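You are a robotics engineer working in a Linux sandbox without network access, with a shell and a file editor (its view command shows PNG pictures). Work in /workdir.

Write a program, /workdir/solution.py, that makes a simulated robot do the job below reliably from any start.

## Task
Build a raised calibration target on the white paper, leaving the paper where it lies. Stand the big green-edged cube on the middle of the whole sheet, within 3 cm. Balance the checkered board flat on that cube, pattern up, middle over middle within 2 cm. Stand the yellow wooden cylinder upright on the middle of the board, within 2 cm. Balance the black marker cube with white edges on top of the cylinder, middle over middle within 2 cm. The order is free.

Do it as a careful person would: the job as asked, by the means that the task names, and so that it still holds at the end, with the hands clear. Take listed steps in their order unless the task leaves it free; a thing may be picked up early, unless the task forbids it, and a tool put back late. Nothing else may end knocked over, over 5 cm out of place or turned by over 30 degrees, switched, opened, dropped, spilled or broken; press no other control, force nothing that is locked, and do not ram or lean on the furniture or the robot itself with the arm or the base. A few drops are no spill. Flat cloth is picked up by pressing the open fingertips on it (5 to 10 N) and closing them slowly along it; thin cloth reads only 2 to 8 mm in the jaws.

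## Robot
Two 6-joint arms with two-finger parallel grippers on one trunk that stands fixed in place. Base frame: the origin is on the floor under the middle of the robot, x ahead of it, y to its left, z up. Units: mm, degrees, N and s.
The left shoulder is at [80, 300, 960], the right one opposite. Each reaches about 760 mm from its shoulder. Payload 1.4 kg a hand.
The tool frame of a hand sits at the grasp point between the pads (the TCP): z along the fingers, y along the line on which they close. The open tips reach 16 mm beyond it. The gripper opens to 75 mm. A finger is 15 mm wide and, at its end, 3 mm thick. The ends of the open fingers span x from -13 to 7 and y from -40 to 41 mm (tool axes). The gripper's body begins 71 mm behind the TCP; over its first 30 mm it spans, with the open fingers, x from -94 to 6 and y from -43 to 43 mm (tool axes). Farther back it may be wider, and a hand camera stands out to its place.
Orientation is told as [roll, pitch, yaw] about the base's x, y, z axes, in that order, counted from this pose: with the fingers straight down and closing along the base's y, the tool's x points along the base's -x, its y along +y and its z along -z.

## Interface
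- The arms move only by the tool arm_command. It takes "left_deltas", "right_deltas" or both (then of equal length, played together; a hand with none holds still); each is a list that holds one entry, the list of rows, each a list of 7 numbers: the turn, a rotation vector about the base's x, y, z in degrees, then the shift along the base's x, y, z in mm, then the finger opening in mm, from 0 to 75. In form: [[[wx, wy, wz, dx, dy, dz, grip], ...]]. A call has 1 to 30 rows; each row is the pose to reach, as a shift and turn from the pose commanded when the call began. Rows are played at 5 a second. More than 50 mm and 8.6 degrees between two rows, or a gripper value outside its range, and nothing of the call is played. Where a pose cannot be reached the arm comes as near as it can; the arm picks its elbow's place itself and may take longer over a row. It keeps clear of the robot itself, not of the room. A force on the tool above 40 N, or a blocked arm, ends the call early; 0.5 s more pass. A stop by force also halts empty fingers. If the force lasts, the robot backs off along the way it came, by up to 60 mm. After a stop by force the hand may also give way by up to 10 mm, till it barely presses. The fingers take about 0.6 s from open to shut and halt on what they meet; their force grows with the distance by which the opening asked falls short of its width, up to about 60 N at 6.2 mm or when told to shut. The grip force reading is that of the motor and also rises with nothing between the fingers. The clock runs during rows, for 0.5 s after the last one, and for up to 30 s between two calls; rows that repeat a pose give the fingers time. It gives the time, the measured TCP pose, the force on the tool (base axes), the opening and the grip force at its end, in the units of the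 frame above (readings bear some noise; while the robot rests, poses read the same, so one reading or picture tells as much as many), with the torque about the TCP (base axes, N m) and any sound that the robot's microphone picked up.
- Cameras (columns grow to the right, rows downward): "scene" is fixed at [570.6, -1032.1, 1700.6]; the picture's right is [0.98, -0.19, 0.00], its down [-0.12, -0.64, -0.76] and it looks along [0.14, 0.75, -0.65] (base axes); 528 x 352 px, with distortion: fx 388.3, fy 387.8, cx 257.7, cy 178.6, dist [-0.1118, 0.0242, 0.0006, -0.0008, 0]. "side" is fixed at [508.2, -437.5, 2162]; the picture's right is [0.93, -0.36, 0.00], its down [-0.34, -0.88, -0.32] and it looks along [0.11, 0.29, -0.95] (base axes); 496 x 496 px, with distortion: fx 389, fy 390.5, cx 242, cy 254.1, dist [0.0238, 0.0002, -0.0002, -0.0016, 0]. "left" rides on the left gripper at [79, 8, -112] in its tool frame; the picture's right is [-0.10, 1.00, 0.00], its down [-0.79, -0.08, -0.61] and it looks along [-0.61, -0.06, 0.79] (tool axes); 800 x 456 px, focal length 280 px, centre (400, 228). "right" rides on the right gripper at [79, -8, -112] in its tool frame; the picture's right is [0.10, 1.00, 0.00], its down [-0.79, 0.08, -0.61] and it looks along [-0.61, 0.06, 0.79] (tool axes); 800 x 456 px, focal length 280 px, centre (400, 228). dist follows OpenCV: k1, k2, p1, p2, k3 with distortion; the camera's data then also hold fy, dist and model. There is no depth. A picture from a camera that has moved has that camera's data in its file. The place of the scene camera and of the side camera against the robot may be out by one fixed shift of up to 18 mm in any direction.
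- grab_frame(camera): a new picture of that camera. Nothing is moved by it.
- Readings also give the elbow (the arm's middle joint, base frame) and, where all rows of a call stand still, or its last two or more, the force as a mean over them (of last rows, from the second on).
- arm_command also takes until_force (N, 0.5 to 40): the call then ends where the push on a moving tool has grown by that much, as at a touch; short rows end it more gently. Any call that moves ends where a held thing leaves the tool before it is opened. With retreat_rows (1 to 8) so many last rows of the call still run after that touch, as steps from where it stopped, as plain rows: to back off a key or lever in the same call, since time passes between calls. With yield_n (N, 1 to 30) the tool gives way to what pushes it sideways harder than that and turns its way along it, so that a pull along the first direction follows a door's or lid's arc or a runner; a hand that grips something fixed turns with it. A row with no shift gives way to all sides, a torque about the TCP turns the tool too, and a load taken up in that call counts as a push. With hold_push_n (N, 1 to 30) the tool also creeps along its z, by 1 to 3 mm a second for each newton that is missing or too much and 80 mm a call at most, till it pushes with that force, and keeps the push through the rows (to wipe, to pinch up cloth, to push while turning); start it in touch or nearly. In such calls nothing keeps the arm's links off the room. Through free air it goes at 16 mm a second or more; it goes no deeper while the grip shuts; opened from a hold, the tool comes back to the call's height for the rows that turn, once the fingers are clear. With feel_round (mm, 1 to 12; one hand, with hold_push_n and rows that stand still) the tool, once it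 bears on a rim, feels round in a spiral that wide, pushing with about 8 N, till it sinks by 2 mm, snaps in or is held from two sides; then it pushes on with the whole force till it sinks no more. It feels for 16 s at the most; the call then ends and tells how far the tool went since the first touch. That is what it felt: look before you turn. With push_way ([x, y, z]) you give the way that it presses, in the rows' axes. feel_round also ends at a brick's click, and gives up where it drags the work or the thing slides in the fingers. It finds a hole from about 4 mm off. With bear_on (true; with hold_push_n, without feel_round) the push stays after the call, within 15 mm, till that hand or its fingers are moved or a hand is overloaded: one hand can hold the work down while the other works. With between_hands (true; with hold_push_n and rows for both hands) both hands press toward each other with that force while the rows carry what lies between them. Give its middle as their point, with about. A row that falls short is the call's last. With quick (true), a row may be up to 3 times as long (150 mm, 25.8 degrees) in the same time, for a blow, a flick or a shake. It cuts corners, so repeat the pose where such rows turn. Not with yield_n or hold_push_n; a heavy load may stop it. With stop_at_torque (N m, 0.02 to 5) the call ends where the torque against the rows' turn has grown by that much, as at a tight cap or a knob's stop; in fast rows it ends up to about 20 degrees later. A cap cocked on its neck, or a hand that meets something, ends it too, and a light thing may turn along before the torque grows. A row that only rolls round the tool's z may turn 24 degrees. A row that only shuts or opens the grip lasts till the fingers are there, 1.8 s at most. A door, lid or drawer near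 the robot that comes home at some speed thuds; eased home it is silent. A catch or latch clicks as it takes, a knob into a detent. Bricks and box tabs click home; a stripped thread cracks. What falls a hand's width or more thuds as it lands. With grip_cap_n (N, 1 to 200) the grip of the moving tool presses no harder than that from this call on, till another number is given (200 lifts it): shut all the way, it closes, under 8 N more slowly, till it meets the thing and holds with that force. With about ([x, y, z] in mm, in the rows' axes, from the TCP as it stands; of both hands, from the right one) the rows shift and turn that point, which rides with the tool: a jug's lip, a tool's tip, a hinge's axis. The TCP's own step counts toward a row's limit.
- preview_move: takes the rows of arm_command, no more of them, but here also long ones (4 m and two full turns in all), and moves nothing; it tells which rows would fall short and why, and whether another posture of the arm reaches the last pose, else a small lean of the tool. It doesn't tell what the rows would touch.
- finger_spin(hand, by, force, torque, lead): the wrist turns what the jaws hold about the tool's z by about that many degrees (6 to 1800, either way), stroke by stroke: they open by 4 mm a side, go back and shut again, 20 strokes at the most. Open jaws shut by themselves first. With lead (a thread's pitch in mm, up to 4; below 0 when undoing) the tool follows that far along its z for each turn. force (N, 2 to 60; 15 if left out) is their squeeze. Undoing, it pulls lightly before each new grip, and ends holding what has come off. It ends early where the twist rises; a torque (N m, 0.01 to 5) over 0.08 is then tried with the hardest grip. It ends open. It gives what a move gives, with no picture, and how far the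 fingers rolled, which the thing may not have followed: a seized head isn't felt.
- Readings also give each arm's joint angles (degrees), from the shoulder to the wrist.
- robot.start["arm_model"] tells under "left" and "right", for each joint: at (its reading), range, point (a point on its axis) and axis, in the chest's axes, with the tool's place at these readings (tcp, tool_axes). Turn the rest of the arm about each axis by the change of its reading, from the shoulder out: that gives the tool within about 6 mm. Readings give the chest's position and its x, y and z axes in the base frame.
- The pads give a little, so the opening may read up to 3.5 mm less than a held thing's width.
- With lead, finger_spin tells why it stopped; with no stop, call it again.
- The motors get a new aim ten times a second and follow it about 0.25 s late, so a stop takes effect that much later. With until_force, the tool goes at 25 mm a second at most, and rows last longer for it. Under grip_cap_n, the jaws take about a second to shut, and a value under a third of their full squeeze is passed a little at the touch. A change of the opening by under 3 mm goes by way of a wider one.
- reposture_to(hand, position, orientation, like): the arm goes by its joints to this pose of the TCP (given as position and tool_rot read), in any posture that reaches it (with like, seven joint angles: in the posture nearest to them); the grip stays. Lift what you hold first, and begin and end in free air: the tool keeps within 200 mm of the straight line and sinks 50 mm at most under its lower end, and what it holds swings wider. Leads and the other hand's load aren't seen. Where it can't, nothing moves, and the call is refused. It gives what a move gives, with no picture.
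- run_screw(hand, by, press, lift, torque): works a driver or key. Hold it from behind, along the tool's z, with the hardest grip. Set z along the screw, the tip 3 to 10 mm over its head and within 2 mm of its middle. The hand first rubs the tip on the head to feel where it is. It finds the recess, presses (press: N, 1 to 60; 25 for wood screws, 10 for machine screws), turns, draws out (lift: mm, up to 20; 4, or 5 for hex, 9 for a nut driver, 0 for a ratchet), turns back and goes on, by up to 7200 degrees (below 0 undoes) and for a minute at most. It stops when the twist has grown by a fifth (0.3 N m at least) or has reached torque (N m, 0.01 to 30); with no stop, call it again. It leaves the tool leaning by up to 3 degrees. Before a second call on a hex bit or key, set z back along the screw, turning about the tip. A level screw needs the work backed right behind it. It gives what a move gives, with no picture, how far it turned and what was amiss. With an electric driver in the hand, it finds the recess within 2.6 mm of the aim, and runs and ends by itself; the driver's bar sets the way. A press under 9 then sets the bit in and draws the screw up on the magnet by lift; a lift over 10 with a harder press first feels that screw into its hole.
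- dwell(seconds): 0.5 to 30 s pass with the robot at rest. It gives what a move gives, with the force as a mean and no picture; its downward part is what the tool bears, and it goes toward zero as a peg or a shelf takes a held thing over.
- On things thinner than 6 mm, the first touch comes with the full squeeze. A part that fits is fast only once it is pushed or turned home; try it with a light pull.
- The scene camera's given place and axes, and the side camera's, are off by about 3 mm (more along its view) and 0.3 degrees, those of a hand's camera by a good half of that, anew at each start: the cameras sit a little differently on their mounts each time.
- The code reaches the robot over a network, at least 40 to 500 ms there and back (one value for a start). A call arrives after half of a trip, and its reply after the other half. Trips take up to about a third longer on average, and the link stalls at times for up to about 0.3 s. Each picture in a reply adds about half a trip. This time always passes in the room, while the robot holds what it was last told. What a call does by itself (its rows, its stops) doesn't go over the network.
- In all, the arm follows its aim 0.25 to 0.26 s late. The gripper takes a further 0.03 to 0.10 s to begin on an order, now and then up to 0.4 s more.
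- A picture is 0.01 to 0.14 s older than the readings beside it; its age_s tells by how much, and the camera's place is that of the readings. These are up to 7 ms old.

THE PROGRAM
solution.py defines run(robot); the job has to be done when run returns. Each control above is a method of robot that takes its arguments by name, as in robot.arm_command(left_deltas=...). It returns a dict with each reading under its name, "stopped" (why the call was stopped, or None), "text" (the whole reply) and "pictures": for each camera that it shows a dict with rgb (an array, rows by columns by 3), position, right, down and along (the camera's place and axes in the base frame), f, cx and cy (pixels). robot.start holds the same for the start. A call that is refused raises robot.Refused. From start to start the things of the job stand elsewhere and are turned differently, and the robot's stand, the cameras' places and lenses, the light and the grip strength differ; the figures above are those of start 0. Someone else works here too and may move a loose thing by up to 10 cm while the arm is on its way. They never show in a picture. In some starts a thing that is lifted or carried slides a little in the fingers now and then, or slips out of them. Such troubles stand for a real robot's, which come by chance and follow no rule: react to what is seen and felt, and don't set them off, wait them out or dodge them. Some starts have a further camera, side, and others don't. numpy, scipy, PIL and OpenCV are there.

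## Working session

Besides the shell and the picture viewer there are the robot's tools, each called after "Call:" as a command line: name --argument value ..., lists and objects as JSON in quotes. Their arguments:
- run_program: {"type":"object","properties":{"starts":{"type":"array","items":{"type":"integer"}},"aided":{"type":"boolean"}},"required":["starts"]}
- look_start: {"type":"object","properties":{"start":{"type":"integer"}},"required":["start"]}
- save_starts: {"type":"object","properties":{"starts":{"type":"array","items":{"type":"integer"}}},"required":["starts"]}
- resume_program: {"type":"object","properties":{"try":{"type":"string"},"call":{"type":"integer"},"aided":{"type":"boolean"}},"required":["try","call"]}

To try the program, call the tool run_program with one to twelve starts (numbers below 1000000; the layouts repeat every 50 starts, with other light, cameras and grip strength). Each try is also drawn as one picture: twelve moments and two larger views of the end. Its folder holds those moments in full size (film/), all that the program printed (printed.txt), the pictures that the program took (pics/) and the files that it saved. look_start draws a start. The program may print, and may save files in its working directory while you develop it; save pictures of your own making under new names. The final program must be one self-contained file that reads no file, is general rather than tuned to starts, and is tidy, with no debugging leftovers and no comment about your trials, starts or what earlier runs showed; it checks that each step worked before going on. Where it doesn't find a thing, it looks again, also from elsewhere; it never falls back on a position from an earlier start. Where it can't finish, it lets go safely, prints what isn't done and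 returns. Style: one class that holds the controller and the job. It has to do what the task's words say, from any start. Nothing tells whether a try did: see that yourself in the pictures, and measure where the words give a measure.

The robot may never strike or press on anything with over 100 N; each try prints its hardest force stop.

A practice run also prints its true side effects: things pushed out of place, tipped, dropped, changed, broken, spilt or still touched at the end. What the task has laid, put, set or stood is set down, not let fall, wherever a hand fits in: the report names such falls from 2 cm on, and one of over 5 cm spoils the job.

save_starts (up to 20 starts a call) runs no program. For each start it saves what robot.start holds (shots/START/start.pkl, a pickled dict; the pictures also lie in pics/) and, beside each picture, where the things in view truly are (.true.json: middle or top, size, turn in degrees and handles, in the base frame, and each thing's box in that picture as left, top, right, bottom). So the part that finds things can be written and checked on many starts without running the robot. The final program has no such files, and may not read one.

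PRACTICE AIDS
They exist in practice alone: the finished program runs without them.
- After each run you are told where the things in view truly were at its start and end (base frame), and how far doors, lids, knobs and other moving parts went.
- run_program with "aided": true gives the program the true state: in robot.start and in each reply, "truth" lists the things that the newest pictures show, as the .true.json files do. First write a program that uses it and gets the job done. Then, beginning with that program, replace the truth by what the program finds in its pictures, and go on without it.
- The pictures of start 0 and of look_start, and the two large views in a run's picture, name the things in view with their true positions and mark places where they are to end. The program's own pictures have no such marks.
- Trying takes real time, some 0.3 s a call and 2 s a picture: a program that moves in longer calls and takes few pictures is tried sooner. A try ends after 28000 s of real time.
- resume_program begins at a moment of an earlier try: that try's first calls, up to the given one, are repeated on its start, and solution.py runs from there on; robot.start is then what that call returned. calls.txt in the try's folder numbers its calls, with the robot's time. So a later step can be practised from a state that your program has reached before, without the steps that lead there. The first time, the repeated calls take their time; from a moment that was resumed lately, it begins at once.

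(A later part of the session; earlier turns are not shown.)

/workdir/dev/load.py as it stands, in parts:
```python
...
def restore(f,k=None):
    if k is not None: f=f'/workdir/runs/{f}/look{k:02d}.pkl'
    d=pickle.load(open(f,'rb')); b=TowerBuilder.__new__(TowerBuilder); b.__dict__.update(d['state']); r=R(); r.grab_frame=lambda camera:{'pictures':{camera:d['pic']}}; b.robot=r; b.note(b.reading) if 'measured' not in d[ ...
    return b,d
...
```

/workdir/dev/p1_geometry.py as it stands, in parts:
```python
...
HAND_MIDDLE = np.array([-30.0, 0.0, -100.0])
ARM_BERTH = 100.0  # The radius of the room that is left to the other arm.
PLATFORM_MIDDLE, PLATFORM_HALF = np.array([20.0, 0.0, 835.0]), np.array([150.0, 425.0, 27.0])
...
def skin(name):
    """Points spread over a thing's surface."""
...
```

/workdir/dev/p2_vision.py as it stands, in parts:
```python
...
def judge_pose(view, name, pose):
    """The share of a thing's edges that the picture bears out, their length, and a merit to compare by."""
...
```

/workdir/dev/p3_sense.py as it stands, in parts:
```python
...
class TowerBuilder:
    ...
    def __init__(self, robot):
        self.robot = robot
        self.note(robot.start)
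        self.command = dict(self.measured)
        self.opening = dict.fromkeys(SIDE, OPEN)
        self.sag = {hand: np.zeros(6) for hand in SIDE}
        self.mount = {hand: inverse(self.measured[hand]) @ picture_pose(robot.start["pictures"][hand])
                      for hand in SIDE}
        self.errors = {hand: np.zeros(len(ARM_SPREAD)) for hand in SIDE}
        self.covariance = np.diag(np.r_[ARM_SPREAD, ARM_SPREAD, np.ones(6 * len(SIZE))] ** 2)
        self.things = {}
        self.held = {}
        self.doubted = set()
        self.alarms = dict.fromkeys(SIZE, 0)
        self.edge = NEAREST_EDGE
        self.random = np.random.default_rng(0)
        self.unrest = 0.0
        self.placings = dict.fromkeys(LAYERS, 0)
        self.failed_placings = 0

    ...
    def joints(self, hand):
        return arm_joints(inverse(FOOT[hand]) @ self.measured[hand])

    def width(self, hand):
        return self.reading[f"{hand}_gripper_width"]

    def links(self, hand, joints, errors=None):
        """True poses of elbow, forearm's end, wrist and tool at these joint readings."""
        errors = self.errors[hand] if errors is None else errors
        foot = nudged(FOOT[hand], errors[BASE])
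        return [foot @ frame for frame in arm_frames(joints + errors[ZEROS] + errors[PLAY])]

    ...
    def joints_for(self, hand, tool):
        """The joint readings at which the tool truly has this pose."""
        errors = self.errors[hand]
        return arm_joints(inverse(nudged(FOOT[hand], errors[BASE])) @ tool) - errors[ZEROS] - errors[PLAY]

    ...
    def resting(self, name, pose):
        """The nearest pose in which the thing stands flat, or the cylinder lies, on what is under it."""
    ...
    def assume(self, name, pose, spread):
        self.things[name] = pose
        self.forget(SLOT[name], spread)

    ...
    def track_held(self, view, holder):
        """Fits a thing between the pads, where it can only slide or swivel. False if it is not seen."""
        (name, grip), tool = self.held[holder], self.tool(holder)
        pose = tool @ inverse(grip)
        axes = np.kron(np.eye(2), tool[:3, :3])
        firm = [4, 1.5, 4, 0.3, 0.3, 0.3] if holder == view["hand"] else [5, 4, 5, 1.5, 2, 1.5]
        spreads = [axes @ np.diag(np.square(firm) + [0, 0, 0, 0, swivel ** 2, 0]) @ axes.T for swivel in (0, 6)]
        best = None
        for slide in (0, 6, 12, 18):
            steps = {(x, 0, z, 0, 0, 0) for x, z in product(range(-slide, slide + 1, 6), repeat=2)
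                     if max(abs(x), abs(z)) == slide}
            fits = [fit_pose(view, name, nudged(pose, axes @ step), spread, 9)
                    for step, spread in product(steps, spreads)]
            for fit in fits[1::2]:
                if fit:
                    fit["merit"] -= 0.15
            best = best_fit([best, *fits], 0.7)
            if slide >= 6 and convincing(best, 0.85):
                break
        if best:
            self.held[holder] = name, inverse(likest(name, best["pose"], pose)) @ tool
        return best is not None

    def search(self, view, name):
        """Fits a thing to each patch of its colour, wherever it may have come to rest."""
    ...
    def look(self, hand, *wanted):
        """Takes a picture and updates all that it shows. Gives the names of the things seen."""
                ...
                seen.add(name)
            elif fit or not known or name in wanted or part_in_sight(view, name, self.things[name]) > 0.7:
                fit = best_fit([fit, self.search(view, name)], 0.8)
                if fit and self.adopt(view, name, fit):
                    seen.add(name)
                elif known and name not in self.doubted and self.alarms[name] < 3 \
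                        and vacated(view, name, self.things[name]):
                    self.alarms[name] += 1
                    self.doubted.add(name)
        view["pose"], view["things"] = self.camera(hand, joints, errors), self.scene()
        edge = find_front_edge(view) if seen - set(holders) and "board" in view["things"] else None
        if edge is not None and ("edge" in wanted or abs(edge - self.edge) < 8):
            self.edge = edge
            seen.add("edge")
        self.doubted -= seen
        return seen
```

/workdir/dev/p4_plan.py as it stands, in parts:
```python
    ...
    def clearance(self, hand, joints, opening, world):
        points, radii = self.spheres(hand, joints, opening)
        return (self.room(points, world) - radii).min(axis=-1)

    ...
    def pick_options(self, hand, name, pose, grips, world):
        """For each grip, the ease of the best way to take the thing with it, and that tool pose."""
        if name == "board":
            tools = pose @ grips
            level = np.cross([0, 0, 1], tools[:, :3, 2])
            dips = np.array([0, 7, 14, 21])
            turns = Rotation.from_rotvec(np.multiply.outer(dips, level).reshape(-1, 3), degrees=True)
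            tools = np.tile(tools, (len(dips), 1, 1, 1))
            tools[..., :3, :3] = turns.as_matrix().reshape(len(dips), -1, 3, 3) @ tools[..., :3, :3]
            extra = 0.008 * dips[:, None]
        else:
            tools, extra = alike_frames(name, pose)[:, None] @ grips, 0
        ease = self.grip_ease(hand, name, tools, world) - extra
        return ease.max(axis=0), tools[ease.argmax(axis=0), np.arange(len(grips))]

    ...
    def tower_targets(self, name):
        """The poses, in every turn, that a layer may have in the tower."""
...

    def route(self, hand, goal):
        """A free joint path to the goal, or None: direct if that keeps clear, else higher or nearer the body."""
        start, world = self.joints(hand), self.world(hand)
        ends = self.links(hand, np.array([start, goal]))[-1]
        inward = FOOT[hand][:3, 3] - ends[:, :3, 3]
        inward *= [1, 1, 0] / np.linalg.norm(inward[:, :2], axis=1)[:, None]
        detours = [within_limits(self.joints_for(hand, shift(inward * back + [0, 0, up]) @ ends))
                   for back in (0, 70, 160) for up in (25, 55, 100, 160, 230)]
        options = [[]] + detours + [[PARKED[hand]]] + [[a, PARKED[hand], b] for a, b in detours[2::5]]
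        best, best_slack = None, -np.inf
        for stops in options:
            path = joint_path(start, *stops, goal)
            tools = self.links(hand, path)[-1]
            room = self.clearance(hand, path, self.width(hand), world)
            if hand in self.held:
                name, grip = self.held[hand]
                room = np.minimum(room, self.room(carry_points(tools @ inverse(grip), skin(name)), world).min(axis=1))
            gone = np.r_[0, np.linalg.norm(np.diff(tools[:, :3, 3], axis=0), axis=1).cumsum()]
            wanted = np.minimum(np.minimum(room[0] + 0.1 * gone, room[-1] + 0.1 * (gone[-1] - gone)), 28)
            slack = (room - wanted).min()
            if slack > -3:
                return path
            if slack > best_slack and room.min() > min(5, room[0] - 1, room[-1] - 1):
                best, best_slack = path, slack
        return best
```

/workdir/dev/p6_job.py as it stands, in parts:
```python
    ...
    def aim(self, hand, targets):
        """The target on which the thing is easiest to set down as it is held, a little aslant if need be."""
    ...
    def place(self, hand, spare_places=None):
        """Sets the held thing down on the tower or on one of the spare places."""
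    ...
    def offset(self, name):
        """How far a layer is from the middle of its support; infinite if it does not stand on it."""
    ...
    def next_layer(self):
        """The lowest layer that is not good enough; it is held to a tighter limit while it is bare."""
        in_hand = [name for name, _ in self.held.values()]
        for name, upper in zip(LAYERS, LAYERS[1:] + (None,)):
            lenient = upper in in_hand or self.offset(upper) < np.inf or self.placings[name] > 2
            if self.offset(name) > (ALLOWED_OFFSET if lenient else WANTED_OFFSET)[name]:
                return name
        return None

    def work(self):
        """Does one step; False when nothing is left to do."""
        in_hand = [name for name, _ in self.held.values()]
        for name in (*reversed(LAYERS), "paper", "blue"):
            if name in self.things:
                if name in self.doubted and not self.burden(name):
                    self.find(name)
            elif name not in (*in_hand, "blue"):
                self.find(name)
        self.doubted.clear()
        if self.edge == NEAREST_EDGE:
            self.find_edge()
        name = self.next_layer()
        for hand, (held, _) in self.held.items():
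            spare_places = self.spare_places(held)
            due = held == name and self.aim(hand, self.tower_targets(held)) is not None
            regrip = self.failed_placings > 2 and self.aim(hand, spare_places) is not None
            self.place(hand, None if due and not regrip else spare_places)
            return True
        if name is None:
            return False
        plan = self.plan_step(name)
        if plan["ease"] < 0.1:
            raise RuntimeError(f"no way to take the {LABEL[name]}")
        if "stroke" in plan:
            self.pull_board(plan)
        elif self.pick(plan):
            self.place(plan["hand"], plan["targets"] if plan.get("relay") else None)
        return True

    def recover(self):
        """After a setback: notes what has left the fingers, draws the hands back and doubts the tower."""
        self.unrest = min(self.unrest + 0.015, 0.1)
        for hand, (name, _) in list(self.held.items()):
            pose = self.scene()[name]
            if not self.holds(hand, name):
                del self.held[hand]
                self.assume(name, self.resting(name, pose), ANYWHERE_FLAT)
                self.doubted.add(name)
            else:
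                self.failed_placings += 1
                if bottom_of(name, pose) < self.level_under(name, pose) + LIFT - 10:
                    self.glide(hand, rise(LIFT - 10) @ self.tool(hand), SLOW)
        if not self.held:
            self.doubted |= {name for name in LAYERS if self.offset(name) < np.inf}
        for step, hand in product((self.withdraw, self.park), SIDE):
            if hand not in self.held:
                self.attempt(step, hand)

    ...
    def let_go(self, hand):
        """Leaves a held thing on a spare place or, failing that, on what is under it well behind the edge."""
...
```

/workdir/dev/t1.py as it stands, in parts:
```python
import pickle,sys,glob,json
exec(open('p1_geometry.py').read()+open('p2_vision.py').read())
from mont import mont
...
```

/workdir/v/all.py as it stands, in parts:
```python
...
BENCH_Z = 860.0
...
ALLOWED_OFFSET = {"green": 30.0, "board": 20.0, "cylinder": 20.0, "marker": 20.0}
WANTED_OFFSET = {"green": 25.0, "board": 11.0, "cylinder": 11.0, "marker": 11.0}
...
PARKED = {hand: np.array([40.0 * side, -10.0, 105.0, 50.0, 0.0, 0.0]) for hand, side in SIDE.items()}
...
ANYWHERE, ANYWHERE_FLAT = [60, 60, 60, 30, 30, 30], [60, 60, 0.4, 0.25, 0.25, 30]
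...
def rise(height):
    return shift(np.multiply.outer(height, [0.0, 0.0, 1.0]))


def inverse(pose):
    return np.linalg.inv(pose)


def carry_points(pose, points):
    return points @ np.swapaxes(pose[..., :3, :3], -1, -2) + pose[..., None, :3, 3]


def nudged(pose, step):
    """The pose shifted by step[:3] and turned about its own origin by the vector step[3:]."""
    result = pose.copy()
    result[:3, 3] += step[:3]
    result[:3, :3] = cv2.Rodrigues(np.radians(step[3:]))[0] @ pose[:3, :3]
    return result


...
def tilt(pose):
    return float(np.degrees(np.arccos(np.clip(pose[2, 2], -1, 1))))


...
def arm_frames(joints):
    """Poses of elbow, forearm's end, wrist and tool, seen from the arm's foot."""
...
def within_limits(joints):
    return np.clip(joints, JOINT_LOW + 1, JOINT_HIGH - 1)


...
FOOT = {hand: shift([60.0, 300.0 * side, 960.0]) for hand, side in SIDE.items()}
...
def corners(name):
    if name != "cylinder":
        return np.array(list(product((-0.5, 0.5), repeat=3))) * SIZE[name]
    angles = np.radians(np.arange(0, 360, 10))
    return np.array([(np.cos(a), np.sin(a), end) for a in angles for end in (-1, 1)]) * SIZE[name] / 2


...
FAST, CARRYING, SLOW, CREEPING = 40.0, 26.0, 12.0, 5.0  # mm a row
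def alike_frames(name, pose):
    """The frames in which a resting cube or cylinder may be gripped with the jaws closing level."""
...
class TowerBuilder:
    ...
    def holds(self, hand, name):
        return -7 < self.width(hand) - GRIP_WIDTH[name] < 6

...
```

```bash
cd /workdir; sed -n 22,110p runs/025_start103/log.txt | cut -c1-210; grep -h DROP runs/025_*/log.txt
```

```text
[24 60s] look8 r  pap[-11.6   3.    0.4] boa[-10.5   1.4   0.2] mar[-11.5   2.   -0.1] edge 368.1
[24 60s] PLAN green direct left ease 1.06 pitch 47 heading 29 offsets [inf inf inf inf] grip [0. 0. 3.]
[25 64s]    travel r miss [-0.8  0.1 -1.5  0.  -0.   0.5] F [ 2. -2.  2.] w 75.1 at [ 302. -502. 1030.] el 105
[26 66s]    fingers l 75.0 74.8 0.1
[27 70s]    travel l miss [ 1.  -1.5 -0.4 -0.1 -0.1 -0.1] F [-3.  1. -2.] w 74.8 at [485. 217. 987.] el 97
[28 70s] look9 l  pap[-11.3   3.2   0.4] gre[-12.5   3.1   0. ]
[29 74s]    glide l miss [-0.3  1.3  0.1  0.4 -0.1 -0. ] F [ 0. -1.  2.] w 74.8 at [485. 217. 927.] el 108
[30 74s] look10 l  pap[-11.3   3.5   0.4] gre[-12.5   3.3   0. ]
[31 78s]    glide l miss [-0.4  0.2 -0.8  0.4  0.2  0.2] F [-4.  1.  1.] w 74.8 at [518. 235. 893.] el 106
[32 78s] look11 l  pap[-11.3   3.9   0.4] gre[-12.7   3.6   0. ]
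[33 81s]    fingers l 0 59.6 49.4
[34 84s]    glide l miss [-1.   0.4 -2.2  0.2  0.4 -0. ] F [ 0. -0. -4.] w 59.6 at [519. 234. 923.] el 102
[35 87s] DROP green 0.41 [571.2 157.4 921.5]
[36 89s]    fingers l 75 74.7 0.1
[37 91s]    fingers l 0 59.3 49.8
[37 91s] Setback test drop
[38 94s]    travel l miss [ 1.9 -0.6  6.9 -0.4 -1.3  0.2] F [-7.  4. -0.] w 59.3 at [618.  24. 923.] el 55
[39 94s] look12 l  cyl[-10.3   2.8  -0.1] grip[0. 0. 0. 0. 0. 0.]
[40 102s]    travel r miss [-1.9  0.4 -1.6  0.1  0.2 -0.1] F [-5. -1. -4.] w 75.1 at [ 507. -158. 1070.] el 66
[41 102s] look13 r  mar[-11.2   2.5  -0. ] grip[0. 0. 0. 0. 0. 0.] edge 370.5
[41 102s] Setback the paper is not where it was
[42 110s]    travel r miss [-0.5  0.   0.2 -0.1 -0.2  0.2] F [ 2. -2.  2.] w 75.1 at [ 302. -502. 1030.] el 105
[43 115s]    travel r miss [ 0.   0.1 -1.3  0.   0.1 -0.1] F [-3. -1. -2.] w 75.1 at [ 473. -214. 1087.] el 58
[44 115s] look14 r  mar[-11.2   2.6  -0. ] cyl[-10.1   2.9  -0.1] grip[0. 0. 0. 0. 0. 0.] edge 370.0
[45 120s]    travel r miss [-0.8  0.1 -0.3  0.   0.2 -0.2] F [ 4. -1.  2.] w 75.1 at [ 459. -239. 1065.] el 79
[46 120s] look15 r  pap[-4.8  4.4 -2.7] mar[-11.    2.8  -0.1] cyl[-9.7  3.  -0.2] grip[0. 0. 0. 0. 0. 0.] edge 369.5
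[47 128s]    travel r miss [-0.7  0.2 -1.   0.  -0.   0.1] F [ 2. -2.  2.] w 75.1 at [ 302. -502. 1029.] el 105
[48 131s]    travel l miss [ 2.3 -1.2  5.  -0.5 -0.8  0.3] F [-7.  3. -0.] w 59.3 at [619. -10. 923.] el 45
[49 131s] look16 l  pap[-17.1  -4.2  -4.5] boa[-9.5  2.2  0.1] cyl[-9.5  3.  -0.3] grip[0. 0. 0. 0. 0. 0.]
[50 139s]    travel r miss [-1.5  1.1 -0.6 -0.1  0.  -0.2] F [-5. -1. -4.] w 75.1 at [ 474. -137. 1096.] el 63
[51 139s] look17 r  pap[-10.1   4.   -0.7] mar[-10.9   2.8  -0.1] cyl[-9.5  3.  -0.3] grip[0. 0. 0. 0. 0. 0.] edge 366.5
[51 139s] Setback the place for the green cube has moved
[52 146s]    travel r miss [-0.5 -1.5 -2.6  0.   0.1 -0.2] F [ 2. -2.  2.] w 75.1 at [ 302. -502. 1029.] el 105
[53 153s]    travel l miss [ 0.1  1.5  2.7  0.3 -0.2  0. ] F [ 3. -2.  4.] w 59.3 at [416. 184. 922.] el 93
[54 153s] look18 l  pap[-9.3 -7.2  0.3] grip[0. 0. 0. 0. 0. 0.] edge 368.6
[55 162s]    travel r miss [-2.6 -1.3  2.8  0.4 -0.1 -0.4] F [ 1.  0. -0.] w 75.1 at [ 229.  -61. 1109.] el 103
[56 162s] look19 r  pap[-10.   -6.5   0.2] mar[-10.2  -4.3  -0.1] grip[0. 0. 0. 0. 0. 0.] edge 368.5
[57 168s]    glide l miss [ 2.3 -2.  22.7  0.7 -1.7 -1.5] F [-1. -4. 12.] w 59.2 at [416. 184. 902.] el 95
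[57 168s] Setback the left hand is held up
[58 172s]    travel r miss [-0.6  0.6 -2.9  0.3  0.2  0.4] F [-0.  1.  1.] w 75.1 at [ 299. -502. 1027.] el 105
[59 175s]    travel l miss [ 3.5  2.1  3.4  0.2 -0.8  0.7] F [-2. -0.  3.] w 59.2 at [418. 184. 922.] el 92
[60 175s] look20 l  pap[-10.1  -6.    0.2] grip[0. 0. 0. 0. 0. 0.] edge 367.7
[61 183s]    travel r miss [ 0.7 -0.7 -0.6 -0.2  0.1 -0. ] F [-1. -1. -1.] w 75.1 at [ 312.  -71. 1150.] el 66
[62 183s] look21 r  pap[-10.6  -5.9   0.2] grip[0. 0. 0. 0. 0. 0.]
[63 189s]    glide l miss [ 3.4  0.5 21.9  2.1 -1.9 -1.2] F [ 0. -3. 14.] w 59.2 at [418. 184. 902.] el 94
[63 189s] Setback the left hand is held up
[64 194s]    travel r miss [-0.4 -1.1 -0.2 -0.1 -0.1 -0. ] F [ 2. -1.  2.] w 75.1 at [ 299. -502. 1027.] el 105
[65 200s]    travel l miss [ 0.9 -2.4  7.9 -1.1 -1.2  0.1] F [ 4. -7.  1.] w 59.2 at [ 417. -130.  922.] el 58
[66 200s] look22 l  pap[-10.4  -3.6   0.2] boa[-11.7   1.7   0.2] mar[-10.   -0.3  -0.4] blu[-9.7  0.8 -0.1] grip[0. 0. 0. 0. 0. 0.]
[67 209s]    travel r miss [-0.1 -1.   0.5  0.  -0.1 -0.2] F [ 2. -2.  2.] w 75.1 at [ 284. -316. 1038.] el 113
[68 209s] look23 r  pap[-10.9  -2.6   0.3] boa[-11.5   1.6   0.1] cyl[-10.8   2.3  -0.2] blu[-9.5  1.  -0.1] grip[0. 0. 0. 0. 0. 0.]
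[69 214s]    glide l miss [ 8.4 -1.4 22.7 -0.6 -3.7  0.7] F [ 2. -5.  7.] w 59.2 at [ 417. -130.  902.] el 60
[69 214s] Setback the left hand is held up
[70 219s]    travel r miss [-0.4 -0.8 -1.4  0.1 -0.1  0.2] F [-1.  1. -1.] w 75.1 at [ 300. -501. 1030.] el 105
[71 223s]    travel l miss [ 3.6 -1.3  5.5 -0.9 -1.1  0.2] F [ 1. -1. -2.] w 59.2 at [ 417. -130.  922.] el 81
[72 223s] look24 l  mar[-9.8  0.5 -0.4] grip[0. 0. 0. 0. 0. 0.] edge 370.4
[73 230s]    travel r miss [-0.7 -0.5 -0.1  0.3  0.2 -0.7] F [ 1. -0.  2.] w 75.1 at [ 219. -218. 1071.] el 121
[74 230s] look25 r  boa[-11.2   1.4   0.1] mar[-10.1   0.6  -0.4] cyl[-10.6   2.1  -0.2] blu[-9.1  0.9 -0.2] grip[0. 0. 0. 0. 0. 0.]
[75 236s]    glide l miss [ 7.7 -9.6 24.2 -3.2 -2.8  0.1] F [-1.  0.  5.] w 59.2 at [ 417. -130.  902.] el 83
[75 236s] Setback the left hand is held up
[76 240s]    travel r miss [-0.3 -0.1  0.8 -0.3 -0.   0.3] F [-2.  3. -2.] w 75.1 at [ 301. -503. 1031.] el 105
[78 248s]    travel l miss [ 4.5  1.5  5.6  0.  -1.7 -0.2] F [-0.  0.  2.] w 59.2 at [419. 320. 922.] el 136
[79 248s] look26 l  pap[-10.7  -2.    0.2] grip[0. 0. 0. 0. 0. 0.]
[80 258s]    travel r miss [-1.6 -0.7 -0.8  0.   0.1 -0.2] F [-3. -2. -1.] w 75.1 at [ 416.   73. 1005.] el 90
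[81 258s] look27 r  grip[0. 0. 0. 0. 0. 0.]
[82 263s]    glide l miss [16.9  1.2 24.7  0.1 -5.8 -0.1] F [-4.  0.  7.] w 59.2 at [419. 320. 902.] el 138
[82 263s] Setback the left hand is held up
[83 269s]    travel r miss [-0.6  0.   1.3  0.   0.1  0. ] F [ 2. -1.  2.] w 75.1 at [ 301. -502. 1031.] el 104
[84 272s]    travel l miss [ 9.8 -0.4  6.   0.2 -2.2 -0. ] F [-2.  0.  1.] w 59.2 at [420. 230. 922.] el 132
[85 272s] look28 l  pap[-10.6  -1.9   0.2] mar[-10.4   0.6  -0.3] cyl[-10.7   2.2  -0.2] grip[0. 0. 0. 0. 0. 0.] edge 367.1
[86 281s]    travel r miss [-1.1 -0.9 -2.1 -0.   0.2 -0.2] F [0. 0. 1.] w 75.1 at [ 344.   14. 1039.] el 108
[87 281s] look29 r  pap[-10.8  -1.7   0.2] grip[0. 0. 0. 0. 0. 0.] edge 367.8
[88 287s]    glide l miss [18.  -6.5 25.1 -1.6 -6.  -0.5] F [-1.  0.  8.] w 59.2 at [420. 230. 902.] el 135
[88 287s] Setback the left hand is held up
[89 292s]    travel r miss [-0.5  0.7  0.3 -0.2  0.2 -0.1] F [ 1.  1. -1.] w 75.1 at [ 300. -502. 1029.] el 105
[90 297s]    travel l miss [ 0.2 -0.4  4.5 -0.5 -0.3  0.1] F [ 1. -0.  1.] w 59.2 at [508. 186. 922.] el 66
[91 297s] look30 l  pap[-10.6  -0.9   0.2] grip[0. 0. 0. 0. 0. 0.]
[92 306s]    travel r miss [ 0.7  1.  -0.8  0.1 -0.2  0. ] F [-5. -4. -2.] w 75.1 at [ 433.   57. 1036.] el 74
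[93 306s] look31 r  pap[-10.6  -0.7   0.2] grip[0. 0. 0. 0. 0. 0.] edge 368.5
[94 311s]    glide l miss [-1.4 -3.2 23.6 -2.8 -0.1  0.7] F [2. 3. 9.] w 59.2 at [508. 186. 902.] el 68
[94 311s] Setback the left hand is held up
[95 316s]    travel r miss [ 1.4  1.7 -0.6 -0.3  0.2  0.2] F [ 2. -1.  2.] w 75.1 at [ 300. -502. 1029.] el 105
[97 326s]    travel l miss [ 1.6 -4.1  8.5 -1.2 -0.9 -0.1] F [ 3. -6.  1.] w 59.2 at [ 418. -130.  922.] el 57
[98 326s] look32 l  pap[-10.7  -0.8   0.2] boa[-11.2   1.7   0.1] mar[-10.5   1.1  -0.4] blu[-9.1  1.3 -0.2] grip[0. 0. 0. 0. 0. 0.]
[99 335s]    travel r miss [-0.3  0.1 -0.1 -0.1  0.2 -0.1] F [ 0. -3.  1.] w 75.1 at [ 280. -321. 1039.] el 113
[100 335s] look33 r  pap[-10.8  -0.5   0.3] boa[-11.1   1.7   0.1] cyl[-10.6   2.4  -0.2] blu[-9.   1.3 -0.2] grip[0. 0. 0. 0. 0. 0.]
[101 340s]    glide l miss [ 2.5 -3.2 23.2 -0.8 -3.1  0.1] F [ 0. -3.  7.] w 59.2 at [ 418. -130.  902.] el 61
[101 340s] Setback the left hand is held up
[102 345s]    travel r miss [-0.3 -0.4 -0.6  0.1  0.2  0.1] F [-2.  2. -2.] w 75.1 at [ 301. -502. 1030.] el 104
[77 170s] DROP board 0.38 [ 506.4 -189.2  978.3]
[183 394s] DROP marker 0.63 [ 621.    42.6 1138.1]
[90 203s] DROP board 0.58 [ 609.6 -172.   987.8]
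[115 245s] DROP cylinder 0.85 [ 633.    23.6 1035.8]
[35 87s] DROP green 0.41 [571.2 157.4 921.5]
[130 318s] DROP marker 0.71 [480.2   1.7 912.6]
[99 255s] DROP cylinder 0.62 [680.  -98.  998.3]
[99 229s] DROP cylinder 0.57 [ 644.5 -118.5 1015.7]
[91 187s] DROP board 0.63 [ 587.8 -108.6  990.6]
[207 433s] DROP cylinder 0.40 [ 688.5 -109.  1008.6]
[141 307s] DROP marker 0.51 [ 554.8   48.2 1071.4]
[90 191s] DROP board 0.27 [ 344.  -364.8  924.5]
[119 261s] DROP cylinder 0.63 [ 601.   -95.4 1001.7]
[74 163s] DROP board 0.49 [ 539.6 -201.9  942.1]
[110 250s] DROP cylinder 0.95 [ 628.   -80.7 1015.9]
[77 160s] DROP board 0.56 [ 529.9 -212.8  984.9]
[165 341s] DROP cylinder 0.30 [ 666.5 -329.1  990.4]
```

```bash
cd /workdir; grep -n -A8 DROP runs/025_start101/log.txt | cut -c1-160; python - <<'E'
import cv2,numpy as np,re
log=open('/workdir/runs/025_start101/log.txt').read(); k=int(re.search(r'look(\d+)',log[log.index('DROP'):])[1])
ims=[cv2.imread(f'/workdir/runs/025_start101/look{k+i:02d}.jpg') for i in (0,1,2,3)]
cv2.imwrite('/workdir/v/a.png',np.vstack([np.hstack(ims[:2]),np.hstack(ims[2:])]))
E
grep -B3 -A3 "left the tool" runs/0*/log.txt | cut -c1-170 | head -60
```

```text
91:[90 203s] DROP board 0.58 [ 609.6 -172.   987.8]
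92-[91 205s]    fingers l 75 75.0 0.1
93-[92 207s]    fingers l 0 0.0 43.6
94-[92 207s] Setback test drop
95-[93 209s]    fingers l 50.0 50.2 0.0
96-[95 217s]    travel l miss [-0.1 -1.2 -0.6 -0.1  0.  -0.1] F [3. 1. 1.] w 50.2 at [ 302.  508. 1030.] el 105
97-[96 221s]    travel r miss [ 0.7  2.  -1.   0.1 -0.3 -0.1] F [-5. -2. -2.] w 74.8 at [ 547. -178.  977.] el 66
98-[97 221s] look29 r  pap[-1.2  1.9  0.5] gre[-1.5  2.5  0.8] blu[ 2.2  4.1 -0.1]
99-[98 225s]    travel r miss [ 1.7  1.1 -2.  -0.   0.   0.1] F [-5. -1. -3.] w 74.8 at [ 547. -178.  988.] el 62
runs/025_start108/log.txt-[221 461s] look65 r  gre[-4.7  5.6  0.6] cyl[-2.9  7.   0. ]
runs/025_start108/log.txt-[222 463s]    fingers r 0 34.4 56.9
runs/025_start108/log.txt-[224 467s] RESTATE right dt 0.8 moved [ 0.1 -0.4  0.   0.   0.   0. ] dev [-0.1  0.4  0.   0.  -0.   0. ] None
runs/025_start108/log.txt:[224 467s] TROUBLE stopped in row 10 (right hand): the held thing left the tool; the commanded pose is now the measured one 10 []
runs/025_start108/log.txt:[224 467s] Setback the right hand stopped in row 10 (right hand): the held thing left the tool; the commanded pose is now the measured one
runs/025_start108/log.txt-[225 469s]    fingers r 50.0 50.1 0.2
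runs/025_start108/log.txt-[226 471s]    glide r miss [-1.3  0.7 -2.5  0.   0.2 -0.1] F [4. 1. 0.] w 50.1 at [ 655. -152.  982.] el 66
runs/025_start108/log.txt-[227 476s]    travel r miss [-1.9 -0.2 -0.8  0.   0.1 -0.2] F [ 2. -1.  1.] w 50.1 at [ 307. -508. 1036.] el 105
```

View /workdir/v/a.png

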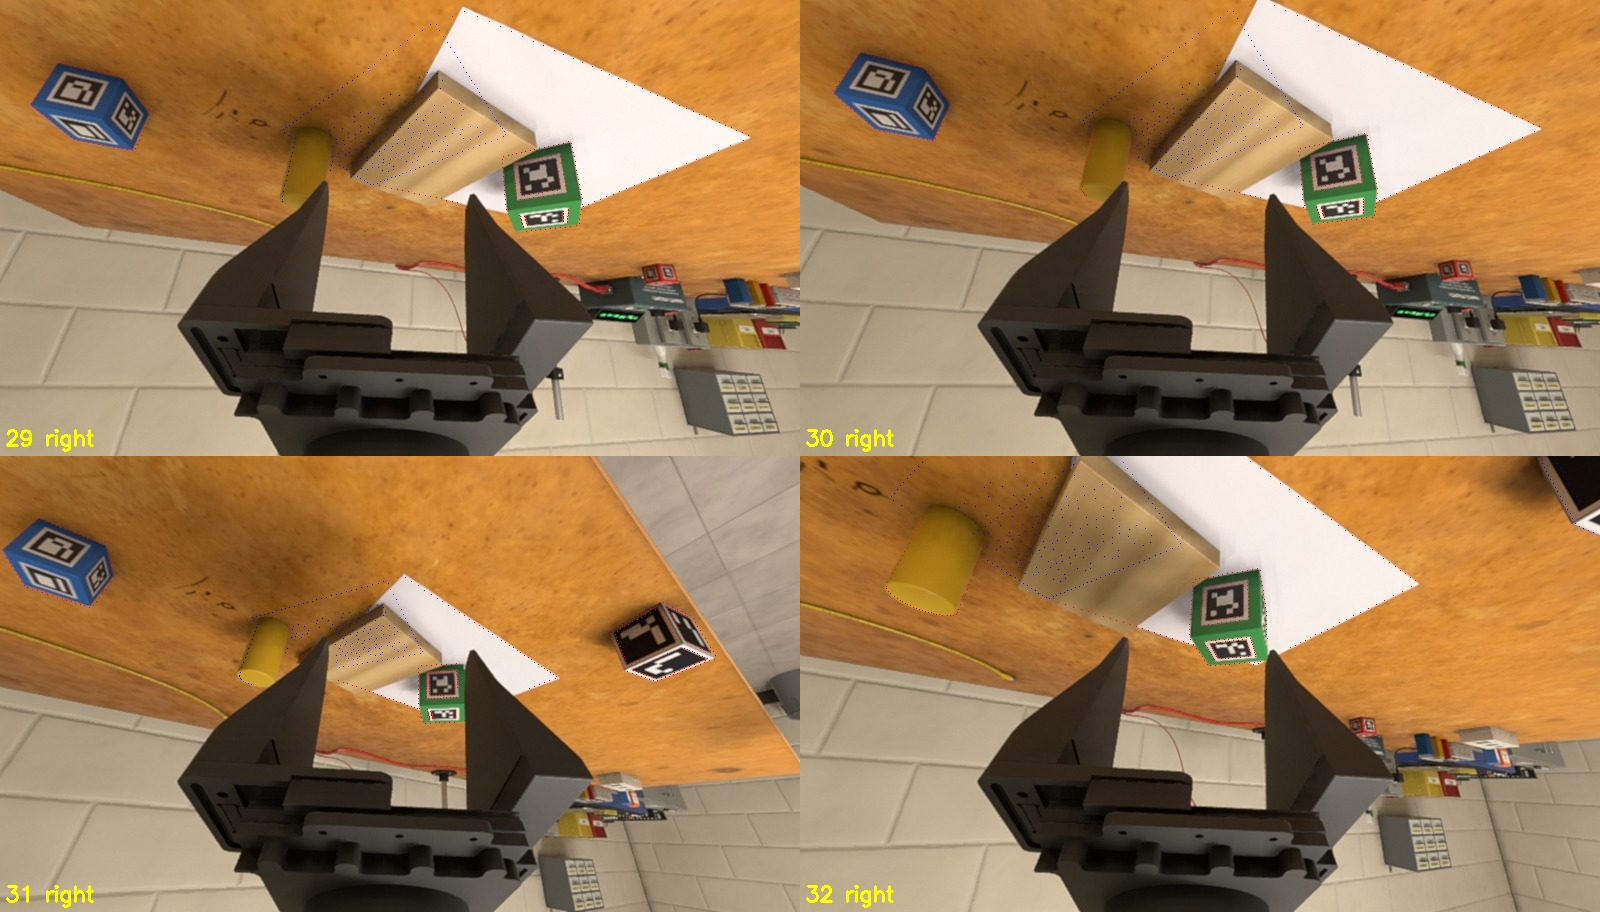

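```bash
cd /workdir/dev; cp p[0-9]_*.py old2/; python - <<'E'
def sub(f,a,b):
    s=open(f).read(); assert s.count(a)==1,(f,a,s.count(a)); open(f,'w').write(s.replace(a,b))
# wider slide search
sub('p3_sense.py','''        pose = tool @ inverse(grip)
        axes = np.kron''','''        pose = tool @ inverse(grip)
        if judge_pose(view, name, pose)["length"] < 50:
            return False
        axes = np.kron''')
sub('p3_sense.py','for slide in (0, 6, 12, 18):','for slide in range(0, 31, 6):')
# fallen
sub('p3_sense.py','''        self.doubted = set()
''','''        self.doubted = set()
        self.fallen = set()
''')
sub('p6_job.py','''        self.doubted.add(name)
        self.failed_placings = 0
''','''        self.doubted.add(name)
        self.fallen.discard(name)
        self.failed_placings = 0
''')
sub('p6_job.py','''        """The lowest layer that is not good enough; it is held to a tighter limit while it is bare."""''',
'''        """The lowest layer that was not set down well enough; the limit is tighter while it is bare."""''')
sub('p6_job.py','''            if self.offset(name) > (ALLOWED_OFFSET if lenient else WANTED_OFFSET)[name]:''',
'''            if name in self.fallen or self.offset(name) > (ALLOWED_OFFSET if lenient else WANTED_OFFSET)[name]:''')
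sub('p6_job.py','''        if plan["ease"] < 0.1:
''','''        if plan["ease"] < 0.1:
            self.fallen.discard(name)
''')
sub('p6_job.py','''                self.assume(name, self.resting(name, pose), ANYWHERE_FLAT)
                self.doubted.add(name)
''','''                self.assume(name, self.resting(name, pose), ANYWHERE_FLAT)
                self.doubted.add(name)
                self.fallen.add(name)
''')
sub('p6_job.py','''        for hand, (held, _) in self.held.items():
            spare_places = self.spare_places(held)
            due = held == name and self.aim(hand, self.tower_targets(held)) is not None
            regrip = self.failed_placings > 2 and self.aim(hand, spare_places) is not None
            self.place(hand, None if due and not regrip else spare_places)
            return True
        if name is None:
''','''        if self.held:
            self.resume_placing(next(iter(self.held)), name)
            return True
        if name is None:
''')
sub('p6_job.py','''    def work(self):''','''    def resume_placing(self, hand, next_layer):
        """Goes on with a thing that is still held; after several failures it is put aside for a new grip."""
        name = self.held[hand][0]
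        spare_places = self.spare_places(name)
        due = name == next_layer and self.aim(hand, self.tower_targets(name)) is not None
        regrip = self.failed_placings > 2 and self.aim(hand, spare_places) is not None
        if self.failed_placings > 4:
            self.let_go(hand)
        else:
            self.place(hand, None if due and not regrip else spare_places)

    def work(self):''')
# skewed grips on the lying cylinder
sub('p4_plan.py','''        else:
            tools, extra = alike_frames(name, pose)[:, None] @ grips, 0
''','''        else:
            # The closing jaws turn a lying cylinder straight, so they may meet it askew.
            frames = alike_frames(name, pose)
            skews = [0, -10, 10, -20, 20, -30, 30] if name == "cylinder" and tilt(frames[0]) > 45 else [0]
            tools = np.array([nudged(frame, [0, 0, 0, 0, 0, skew]) for frame in frames for skew in skews])[:, None] @ grips
            extra = 0.006 * np.tile(np.abs(skews), len(frames))[:, None]
''')
# low carry
sub('p4_plan.py','''    def route(self, hand, goal):
        """A free joint path to the goal, or None: direct if that keeps clear, else higher or nearer the body."""
''','''    def low_ways(self, hand, start, goal):
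        """Pairs of stops for carrying a thing low for as long as may be, so that it has little way to fall."""
        tools = self.links(hand, start + np.outer([0, 1, 0.8, 0.7, 0.6, 0.5, 0.4, 0.3], goal - start))[-1]
        heights = tools[:2, 2, 3]
        if hand not in self.held or heights[1] < heights[0] + 40:
            return []
        return [within_limits(self.joints_for(hand, rise(heights + spare - tool[2, 3]) @ tool))
                for tool in tools[2:] for spare in (8, 25)]

    def route(self, hand, goal):
        """A free joint path to the goal, or None: low or direct if that keeps clear, else higher or nearer the body."""
''')
sub('p4_plan.py','''        options = [[]] + detours + [[PARKED[hand]]] + [[a, PARKED[hand], b] for a, b in detours[2::5]]
''','''        options = [*self.low_ways(hand, start, goal), [], *detours, [PARKED[hand]],
                   *([a, PARKED[hand], b] for a, b in detours[2::5])]
''')
E
cat > c3.py <<'E'
exec(open('load.py').read())
import re
for r in sorted(glob.glob('/workdir/runs/020_*')):
    M=pickle.load(open(r+'/moves.pkl','rb')); log=open(r+'/log.txt').read()
    looks=[(int(a),int(k)) for a,k in re.findall(r'\[(\d+) \d+s\] look(\d+)',log)]
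    for m in M:
        if m['held'] and m['speed']==CARRYING:
            k=min(k for a,k in looks if a>m['n']); b,d=restore(os.path.basename(r),k); h=m['hand']
            if h not in b.held: continue
            b.measured[h]=FOOT[h]@arm_frames(m['path'][0])[-1]; b.held[h]=m['held']; n,g=m['held']
            out=''
            for p in (m['path'],b.route(h,m['path'][-1])):
                T=b.links(h,p)[-1]@inverse(g); z=carry_points(T,corners(n))[...,2].min(1)-BENCH_Z
                w=np.r_[0,np.linalg.norm(np.diff(T[:,:3,3],axis=0),axis=1)]
                out+='  len %4d max %3d min %3d high-way %3d |'%(w.sum(),z.max(),z.min(),w[z>60].sum())
            print(os.path.basename(r),'%-8s'%n,out)
E
python c3.py | grep -v green
```

```text
020_start24 board      len  452 max 145 min  23 high-way 420 |  len  452 max 145 min  23 high-way 420 |
020_start24 cylinder   len  348 max 163 min  29 high-way 318 |  len  307 max 130 min  29 high-way 221 |
020_start24 marker     len  336 max 228 min  29 high-way 308 |  len  336 max 228 min  29 high-way 308 |
020_start25 board      len  528 max 145 min  21 high-way 493 |  len  528 max 145 min  21 high-way 493 |
020_start25 cylinder   len  330 max 163 min  29 high-way 300 |  len  330 max 163 min  29 high-way 300 |
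020_start25 marker     len  352 max 233 min  29 high-way 321 |  len  352 max 233 min  29 high-way 321 |
020_start27 board      len  563 max 145 min  22 high-way 532 |  len  563 max 145 min  22 high-way 532 |
020_start27 cylinder   len  318 max 163 min  30 high-way 291 |  len  318 max 163 min  30 high-way 291 |
020_start27 marker     len  351 max 233 min  33 high-way 327 |  len  347 max 203 min  33 high-way 267 |
020_start28 board      len  437 max 115 min  20 high-way 361 |  len  437 max 115 min  20 high-way 361 |
020_start28 cylinder   len  397 max 158 min  28 high-way 369 |  len  365 max 114 min  25 high-way 176 |
020_start28 marker     len  425 max 273 min  32 high-way 399 |  len  425 max 273 min  32 high-way 399 |
020_start29 board      len  492 max 145 min  26 high-way 460 |  len  492 max 145 min  26 high-way 460 |
020_start29 cylinder   len  353 max 163 min  31 high-way 325 |  len  308 max 115 min  31 high-way 196 |
020_start29 marker     len  364 max 233 min  30 high-way 337 |  len  364 max 233 min  30 high-way 337 |
020_start53 board      len  537 max 145 min  19 high-way 498 |  len  537 max 145 min  19 high-way 498 |
020_start53 cylinder   len  317 max 161 min  29 high-way 286 |  len  282 max 130 min  29 high-way 201 |
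020_start53 marker     len  363 max 233 min  30 high-way 339 |  len  355 max 202 min  30 high-way 283 |
020_start54 board      len  531 max 145 min  21 high-way 495 |  len  531 max 145 min  21 high-way 495 |
020_start54 cylinder   len  415 max 163 min  29 high-way 385 |  len  373 max 127 min  28 high-way 201 |
020_start54 marker     len   15 max  30 min  27 high-way   0 |  len   15 max  30 min  27 high-way   0 |
020_start54 marker     len  413 max 270 min  31 high-way 387 |  len  413 max 270 min  31 high-way 387 |
020_start55 board      len  338 max 115 min  24 high-way 291 |  len  338 max 115 min  24 high-way 291 |
020_start55 cylinder   len  328 max 133 min  29 high-way 295 |  len  345 max 116 min  29 high-way 197 |
020_start55 marker     len  391 max 233 min  31 high-way 364 |  len  386 max 183 min  31 high-way 299 |
020_start57 board      len  715 max 190 min  23 high-way 684 |  len  715 max 190 min  23 high-way 684 |
020_start57 cylinder   len  174 max  33 min  30 high-way   0 |  len  174 max  33 min  30 high-way   0 |
020_start57 cylinder   len  358 max 163 min  33 high-way 335 |  len  358 max 163 min  33 high-way 335 |
020_start57 marker     len   17 max  31 min  28 high-way   0 |  len   17 max  31 min  28 high-way   0 |
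020_start57 marker     len  417 max 272 min  30 high-way 393 |  len  417 max 272 min  30 high-way 393 |
020_start6 board      len  599 max 145 min  19 high-way 538 |  len  599 max 145 min  19 high-way 538 |
020_start6 board      len  191 max 115 min  81 high-way 191 |  len  191 max 115 min  81 high-way 191 |
020_start6 cylinder   len  448 max 162 min  28 high-way 420 |  len  411 max 130 min  27 high-way 221 |
020_start6 marker     len  381 max 203 min  32 high-way 356 |  len  448 max 205 min  32 high-way 299 |
020_start69 board      len  289 max 115 min  23 high-way 234 |  len  275 max  91 min  23 high-way 154 |
020_start69 cylinder   len  187 max  42 min  29 high-way   0 |  len  187 max  42 min  29 high-way   0 |
020_start69 cylinder   len  368 max 163 min  27 high-way 337 |  len  368 max 163 min  27 high-way 337 |
020_start69 marker     len  405 max 233 min  28 high-way 378 |  len  405 max 233 min  28 high-way 378 |
020_start72 board      len  674 max 145 min  26 high-way 626 |  len  674 max 145 min  26 high-way 626 |
020_start72 cylinder   len  175 max  42 min  30 high-way   0 |  len  175 max  42 min  30 high-way   0 |
020_start72 cylinder   len  362 max 133 min  31 high-way 337 |  len  380 max 116 min  31 high-way 210 |
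020_start72 marker     len  377 max 233 min  32 high-way 350 |  len  368 max 190 min  32 high-way 269 |
```

```bash
cd /workdir/dev; python - <<'E'
s=open('p4_plan.py').read()
a=s.index('    def low_ways('); b=s.index('        ends = self.links(hand, np.array([start, goal]))[-1]')
s=s[:a]+'''    def laden_clearance(self, hand, joints, world):
        """The clearance of the hand and of what it holds."""
        room = self.clearance(hand, joints, self.width(hand), world)
        if hand in self.held:
            name, grip = self.held[hand]
            poses = self.links(hand, joints)[-1] @ inverse(grip)
            room = np.minimum(room, self.room(carry_points(poses, skin(name)), world).min(axis=-1))
        return room

    def low_way(self, hand, start, goal, world):
        """Stops along the direct way, as low as there is room, so that a held thing has little way to fall."""
        tools, lifts = self.links(hand, np.linspace(start, goal, 20))[-1], np.arange(180, -240, -5)
        room = self.laden_clearance(hand, self.joints_for(hand, rise(lifts)[:, None] @ tools), world)
        floor = tools[:, 2, 3] + lifts[(room < BERTH).argmax(axis=0)] + 8
        apart = np.linalg.norm(tools[:, None, :2, 3] - tools[:, :2, 3], axis=-1)
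        floor = (floor - 1.2 * np.maximum(apart - 20, 0)).max(axis=1)
        heights = np.minimum(np.maximum.accumulate(floor), np.maximum.accumulate(floor[::-1])[::-1])
        return within_limits(self.joints_for(hand, rise(heights - tools[:, 2, 3]) @ tools))

    def route(self, hand, goal):
        """A free joint path to the goal, or None: low or direct if that keeps clear, else higher or nearer the body."""
        start, world = self.joints(hand), self.world(hand)
'''+s[b:]
def sub(a,b):
    global s
    assert s.count(a)==1,a; s=s.replace(a,b)
sub('''        options = [*self.low_ways(hand, start, goal), [], *detours, [PARKED[hand]],
                   *([a, PARKED[hand], b] for a, b in detours[2::5])]
''','''        options = [[]] + detours + [[PARKED[hand]]] + [[a, PARKED[hand], b] for a, b in detours[2::5]]
        if hand in self.held and ends[1, 2, 3] > ends[0, 2, 3] + 30:
            options.insert(0, self.low_way(hand, start, goal, world))
''')
sub('''            tools = self.links(hand, path)[-1]
            room = self.clearance(hand, path, self.width(hand), world)
            if hand in self.held:
                name, grip = self.held[hand]
                room = np.minimum(room, self.room(carry_points(tools @ inverse(grip), skin(name)), world).min(axis=1))
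''','''            tools, room = self.links(hand, path)[-1], self.laden_clearance(hand, path, world)
''')
sub('(gone[-1] - gone)), 28)','(gone[-1] - gone)), BERTH)')
open('p4_plan.py','w').write(s)
s=open('p1_geometry.py').read()
sub('''ARM_BERTH = 100.0''','''BERTH = 28.0  # The room that is left round a travelling hand.
ARM_BERTH = 100.0''')
open('p1_geometry.py','w').write(s)
E
sed -i "s/high-way %3d |'%(w.sum(),z.max(),z.min(),w\[z>60\].sum())/high-way %3d centre-high %3d tilt %2d|'%(w.sum(),z.max(),z.min(),w[z>60].sum(),w[T[:,2,3]-BENCH_Z-SIZE[n][2]\/2>80].sum(),max(tilt(likest(n,t,np.eye(4))) for t in T))/" c3.py; python c3.py | grep -v green | cut -c5-
```

```text
start24 board      len  452 max 145 min  23 high-way 420 centre-high 420 tilt 14|  len  452 max 145 min  23 high-way 420 centre-high 420 tilt 14|
start24 cylinder   len  348 max 163 min  29 high-way 318 centre-high 299 tilt 12|  len  265 max 113 min  29 high-way 190 centre-high 169 tilt 12|
start24 marker     len  336 max 228 min  29 high-way 308 centre-high 286 tilt  0|  len  273 max 182 min  29 high-way 248 centre-high 219 tilt  0|
start25 board      len  528 max 145 min  21 high-way 493 centre-high 493 tilt 15|  len  528 max 145 min  21 high-way 493 centre-high 493 tilt 15|
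start25 cylinder   len  330 max 163 min  29 high-way 300 centre-high 283 tilt  0|  len  251 max 114 min  29 high-way 202 centre-high 173 tilt  0|
start25 marker     len  352 max 233 min  29 high-way 321 centre-high 303 tilt  4|  len  278 max 183 min  29 high-way 251 centre-high 227 tilt  4|
start27 board      len  563 max 145 min  22 high-way 532 centre-high 532 tilt 16|  len  563 max 145 min  22 high-way 532 centre-high 532 tilt 16|
start27 cylinder   len  318 max 163 min  30 high-way 291 centre-high 274 tilt  0|  len  260 max 113 min  30 high-way 234 centre-high 214 tilt  0|
start27 marker     len  351 max 233 min  33 high-way 327 centre-high 306 tilt  0|  len  269 max 183 min  33 high-way 236 centre-high 214 tilt  0|
start28 board      len  437 max 115 min  20 high-way 361 centre-high 361 tilt 15|  len  437 max 115 min  20 high-way 361 centre-high 361 tilt 15|
start28 cylinder   len  397 max 158 min  28 high-way 369 centre-high 347 tilt  5|  len  322 max 113 min  28 high-way 181 centre-high 153 tilt  5|
start28 marker     len  425 max 273 min  32 high-way 399 centre-high 379 tilt  5|  len  271 max 185 min  32 high-way 246 centre-high 227 tilt  6|
start29 board      len  492 max 145 min  26 high-way 460 centre-high 453 tilt  5|  len  404 max  95 min  26 high-way 300 centre-high 248 tilt  5|
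start29 cylinder   len  353 max 163 min  31 high-way 325 centre-high 306 tilt  4|  len  268 max 114 min  31 high-way 189 centre-high 167 tilt  4|
start29 marker     len  364 max 233 min  30 high-way 337 centre-high 320 tilt  0|  len  285 max 183 min  30 high-way 255 centre-high 224 tilt  0|
start53 board      len  537 max 145 min  19 high-way 498 centre-high 506 tilt 15|  len  537 max 145 min  19 high-way 498 centre-high 506 tilt 15|
start53 cylinder   len  317 max 161 min  29 high-way 286 centre-high 268 tilt  8|  len  239 max 114 min  29 high-way 194 centre-high 170 tilt  8|
start53 marker     len  363 max 233 min  30 high-way 339 centre-high 314 tilt  2|  len  285 max 183 min  30 high-way 257 centre-high 226 tilt  2|
start54 board      len  531 max 145 min  21 high-way 495 centre-high 485 tilt  5|  len  531 max 145 min  21 high-way 495 centre-high 485 tilt  5|
start54 cylinder   len  415 max 163 min  29 high-way 385 centre-high 368 tilt  9|  len  330 max 113 min  29 high-way 189 centre-high 171 tilt  9|
start54 marker     len   15 max  30 min  27 high-way   0 centre-high   0 tilt  2|  len   15 max  30 min  27 high-way   0 centre-high   0 tilt  2|
start54 marker     len  413 max 270 min  31 high-way 387 centre-high 367 tilt  1|  len  270 max 184 min  31 high-way 244 centre-high 224 tilt  1|
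start55 board      len  338 max 115 min  24 high-way 291 centre-high 258 tilt 12|  len  327 max 115 min  24 high-way 247 centre-high 221 tilt 12|
start55 cylinder   len  328 max 133 min  29 high-way 295 centre-high 237 tilt  1|  len  306 max 113 min  29 high-way 206 centre-high 175 tilt  1|
start55 marker     len  391 max 233 min  31 high-way 364 centre-high 350 tilt  6|  len  304 max 181 min  31 high-way 262 centre-high 234 tilt  6|
start57 board      len  715 max 190 min  23 high-way 684 centre-high 677 tilt 21|  len  551 max 120 min  23 high-way 338 centre-high 355 tilt 21|
start57 cylinder   len  174 max  33 min  30 high-way   0 centre-high   0 tilt  1|  len  174 max  33 min  30 high-way   0 centre-high   0 tilt  1|
start57 cylinder   len  358 max 163 min  33 high-way 335 centre-high 319 tilt  2|  len  286 max 119 min  33 high-way 263 centre-high 187 tilt  2|
start57 marker     len   17 max  31 min  28 high-way   0 centre-high   0 tilt  1|  len   17 max  31 min  28 high-way   0 centre-high   0 tilt  1|
start57 marker     len  417 max 272 min  30 high-way 393 centre-high 368 tilt  0|  len  270 max 184 min  30 high-way 241 centre-high 223 tilt  0|
start6 board      len  599 max 145 min  19 high-way 538 centre-high 515 tilt  5|  len  599 max 145 min  19 high-way 538 centre-high 515 tilt  5|
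start6 board      len  191 max 115 min  81 high-way 191 centre-high 191 tilt  0|  len  191 max 115 min  81 high-way 191 centre-high 191 tilt  0|
start6 cylinder   len  448 max 162 min  28 high-way 420 centre-high 400 tilt 10|  len  372 max 113 min  28 high-way 200 centre-high 173 tilt 10|
start6 marker     len  381 max 203 min  32 high-way 356 centre-high 318 tilt  0|  len  359 max 183 min  32 high-way 243 centre-high 215 tilt  0|
start69 board      len  289 max 115 min  23 high-way 234 centre-high 220 tilt 16|  len  268 max  97 min  23 high-way 168 centre-high 154 tilt 16|
start69 cylinder   len  187 max  42 min  29 high-way   0 centre-high   0 tilt  0|  len  187 max  42 min  29 high-way   0 centre-high   0 tilt  0|
start69 cylinder   len  368 max 163 min  27 high-way 337 centre-high 319 tilt  0|  len  297 max 114 min  27 high-way 265 centre-high 189 tilt  0|
start69 marker     len  405 max 233 min  28 high-way 378 centre-high 357 tilt  0|  len  328 max 183 min  28 high-way 300 centre-high 272 tilt  0|
start72 board      len  674 max 145 min  26 high-way 626 centre-high 602 tilt  5|  len  674 max 145 min  26 high-way 626 centre-high 602 tilt  5|
start72 cylinder   len  175 max  42 min  30 high-way   0 centre-high   0 tilt  0|  len  175 max  42 min  30 high-way   0 centre-high   0 tilt  0|
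start72 cylinder   len  362 max 133 min  31 high-way 337 centre-high 249 tilt  0|  len  342 max 114 min  31 high-way 213 centre-high 188 tilt  0|
start72 marker     len  377 max 233 min  32 high-way 350 centre-high 333 tilt  0|  len  294 max 183 min  32 high-way 249 centre-high 222 tilt  0|
```

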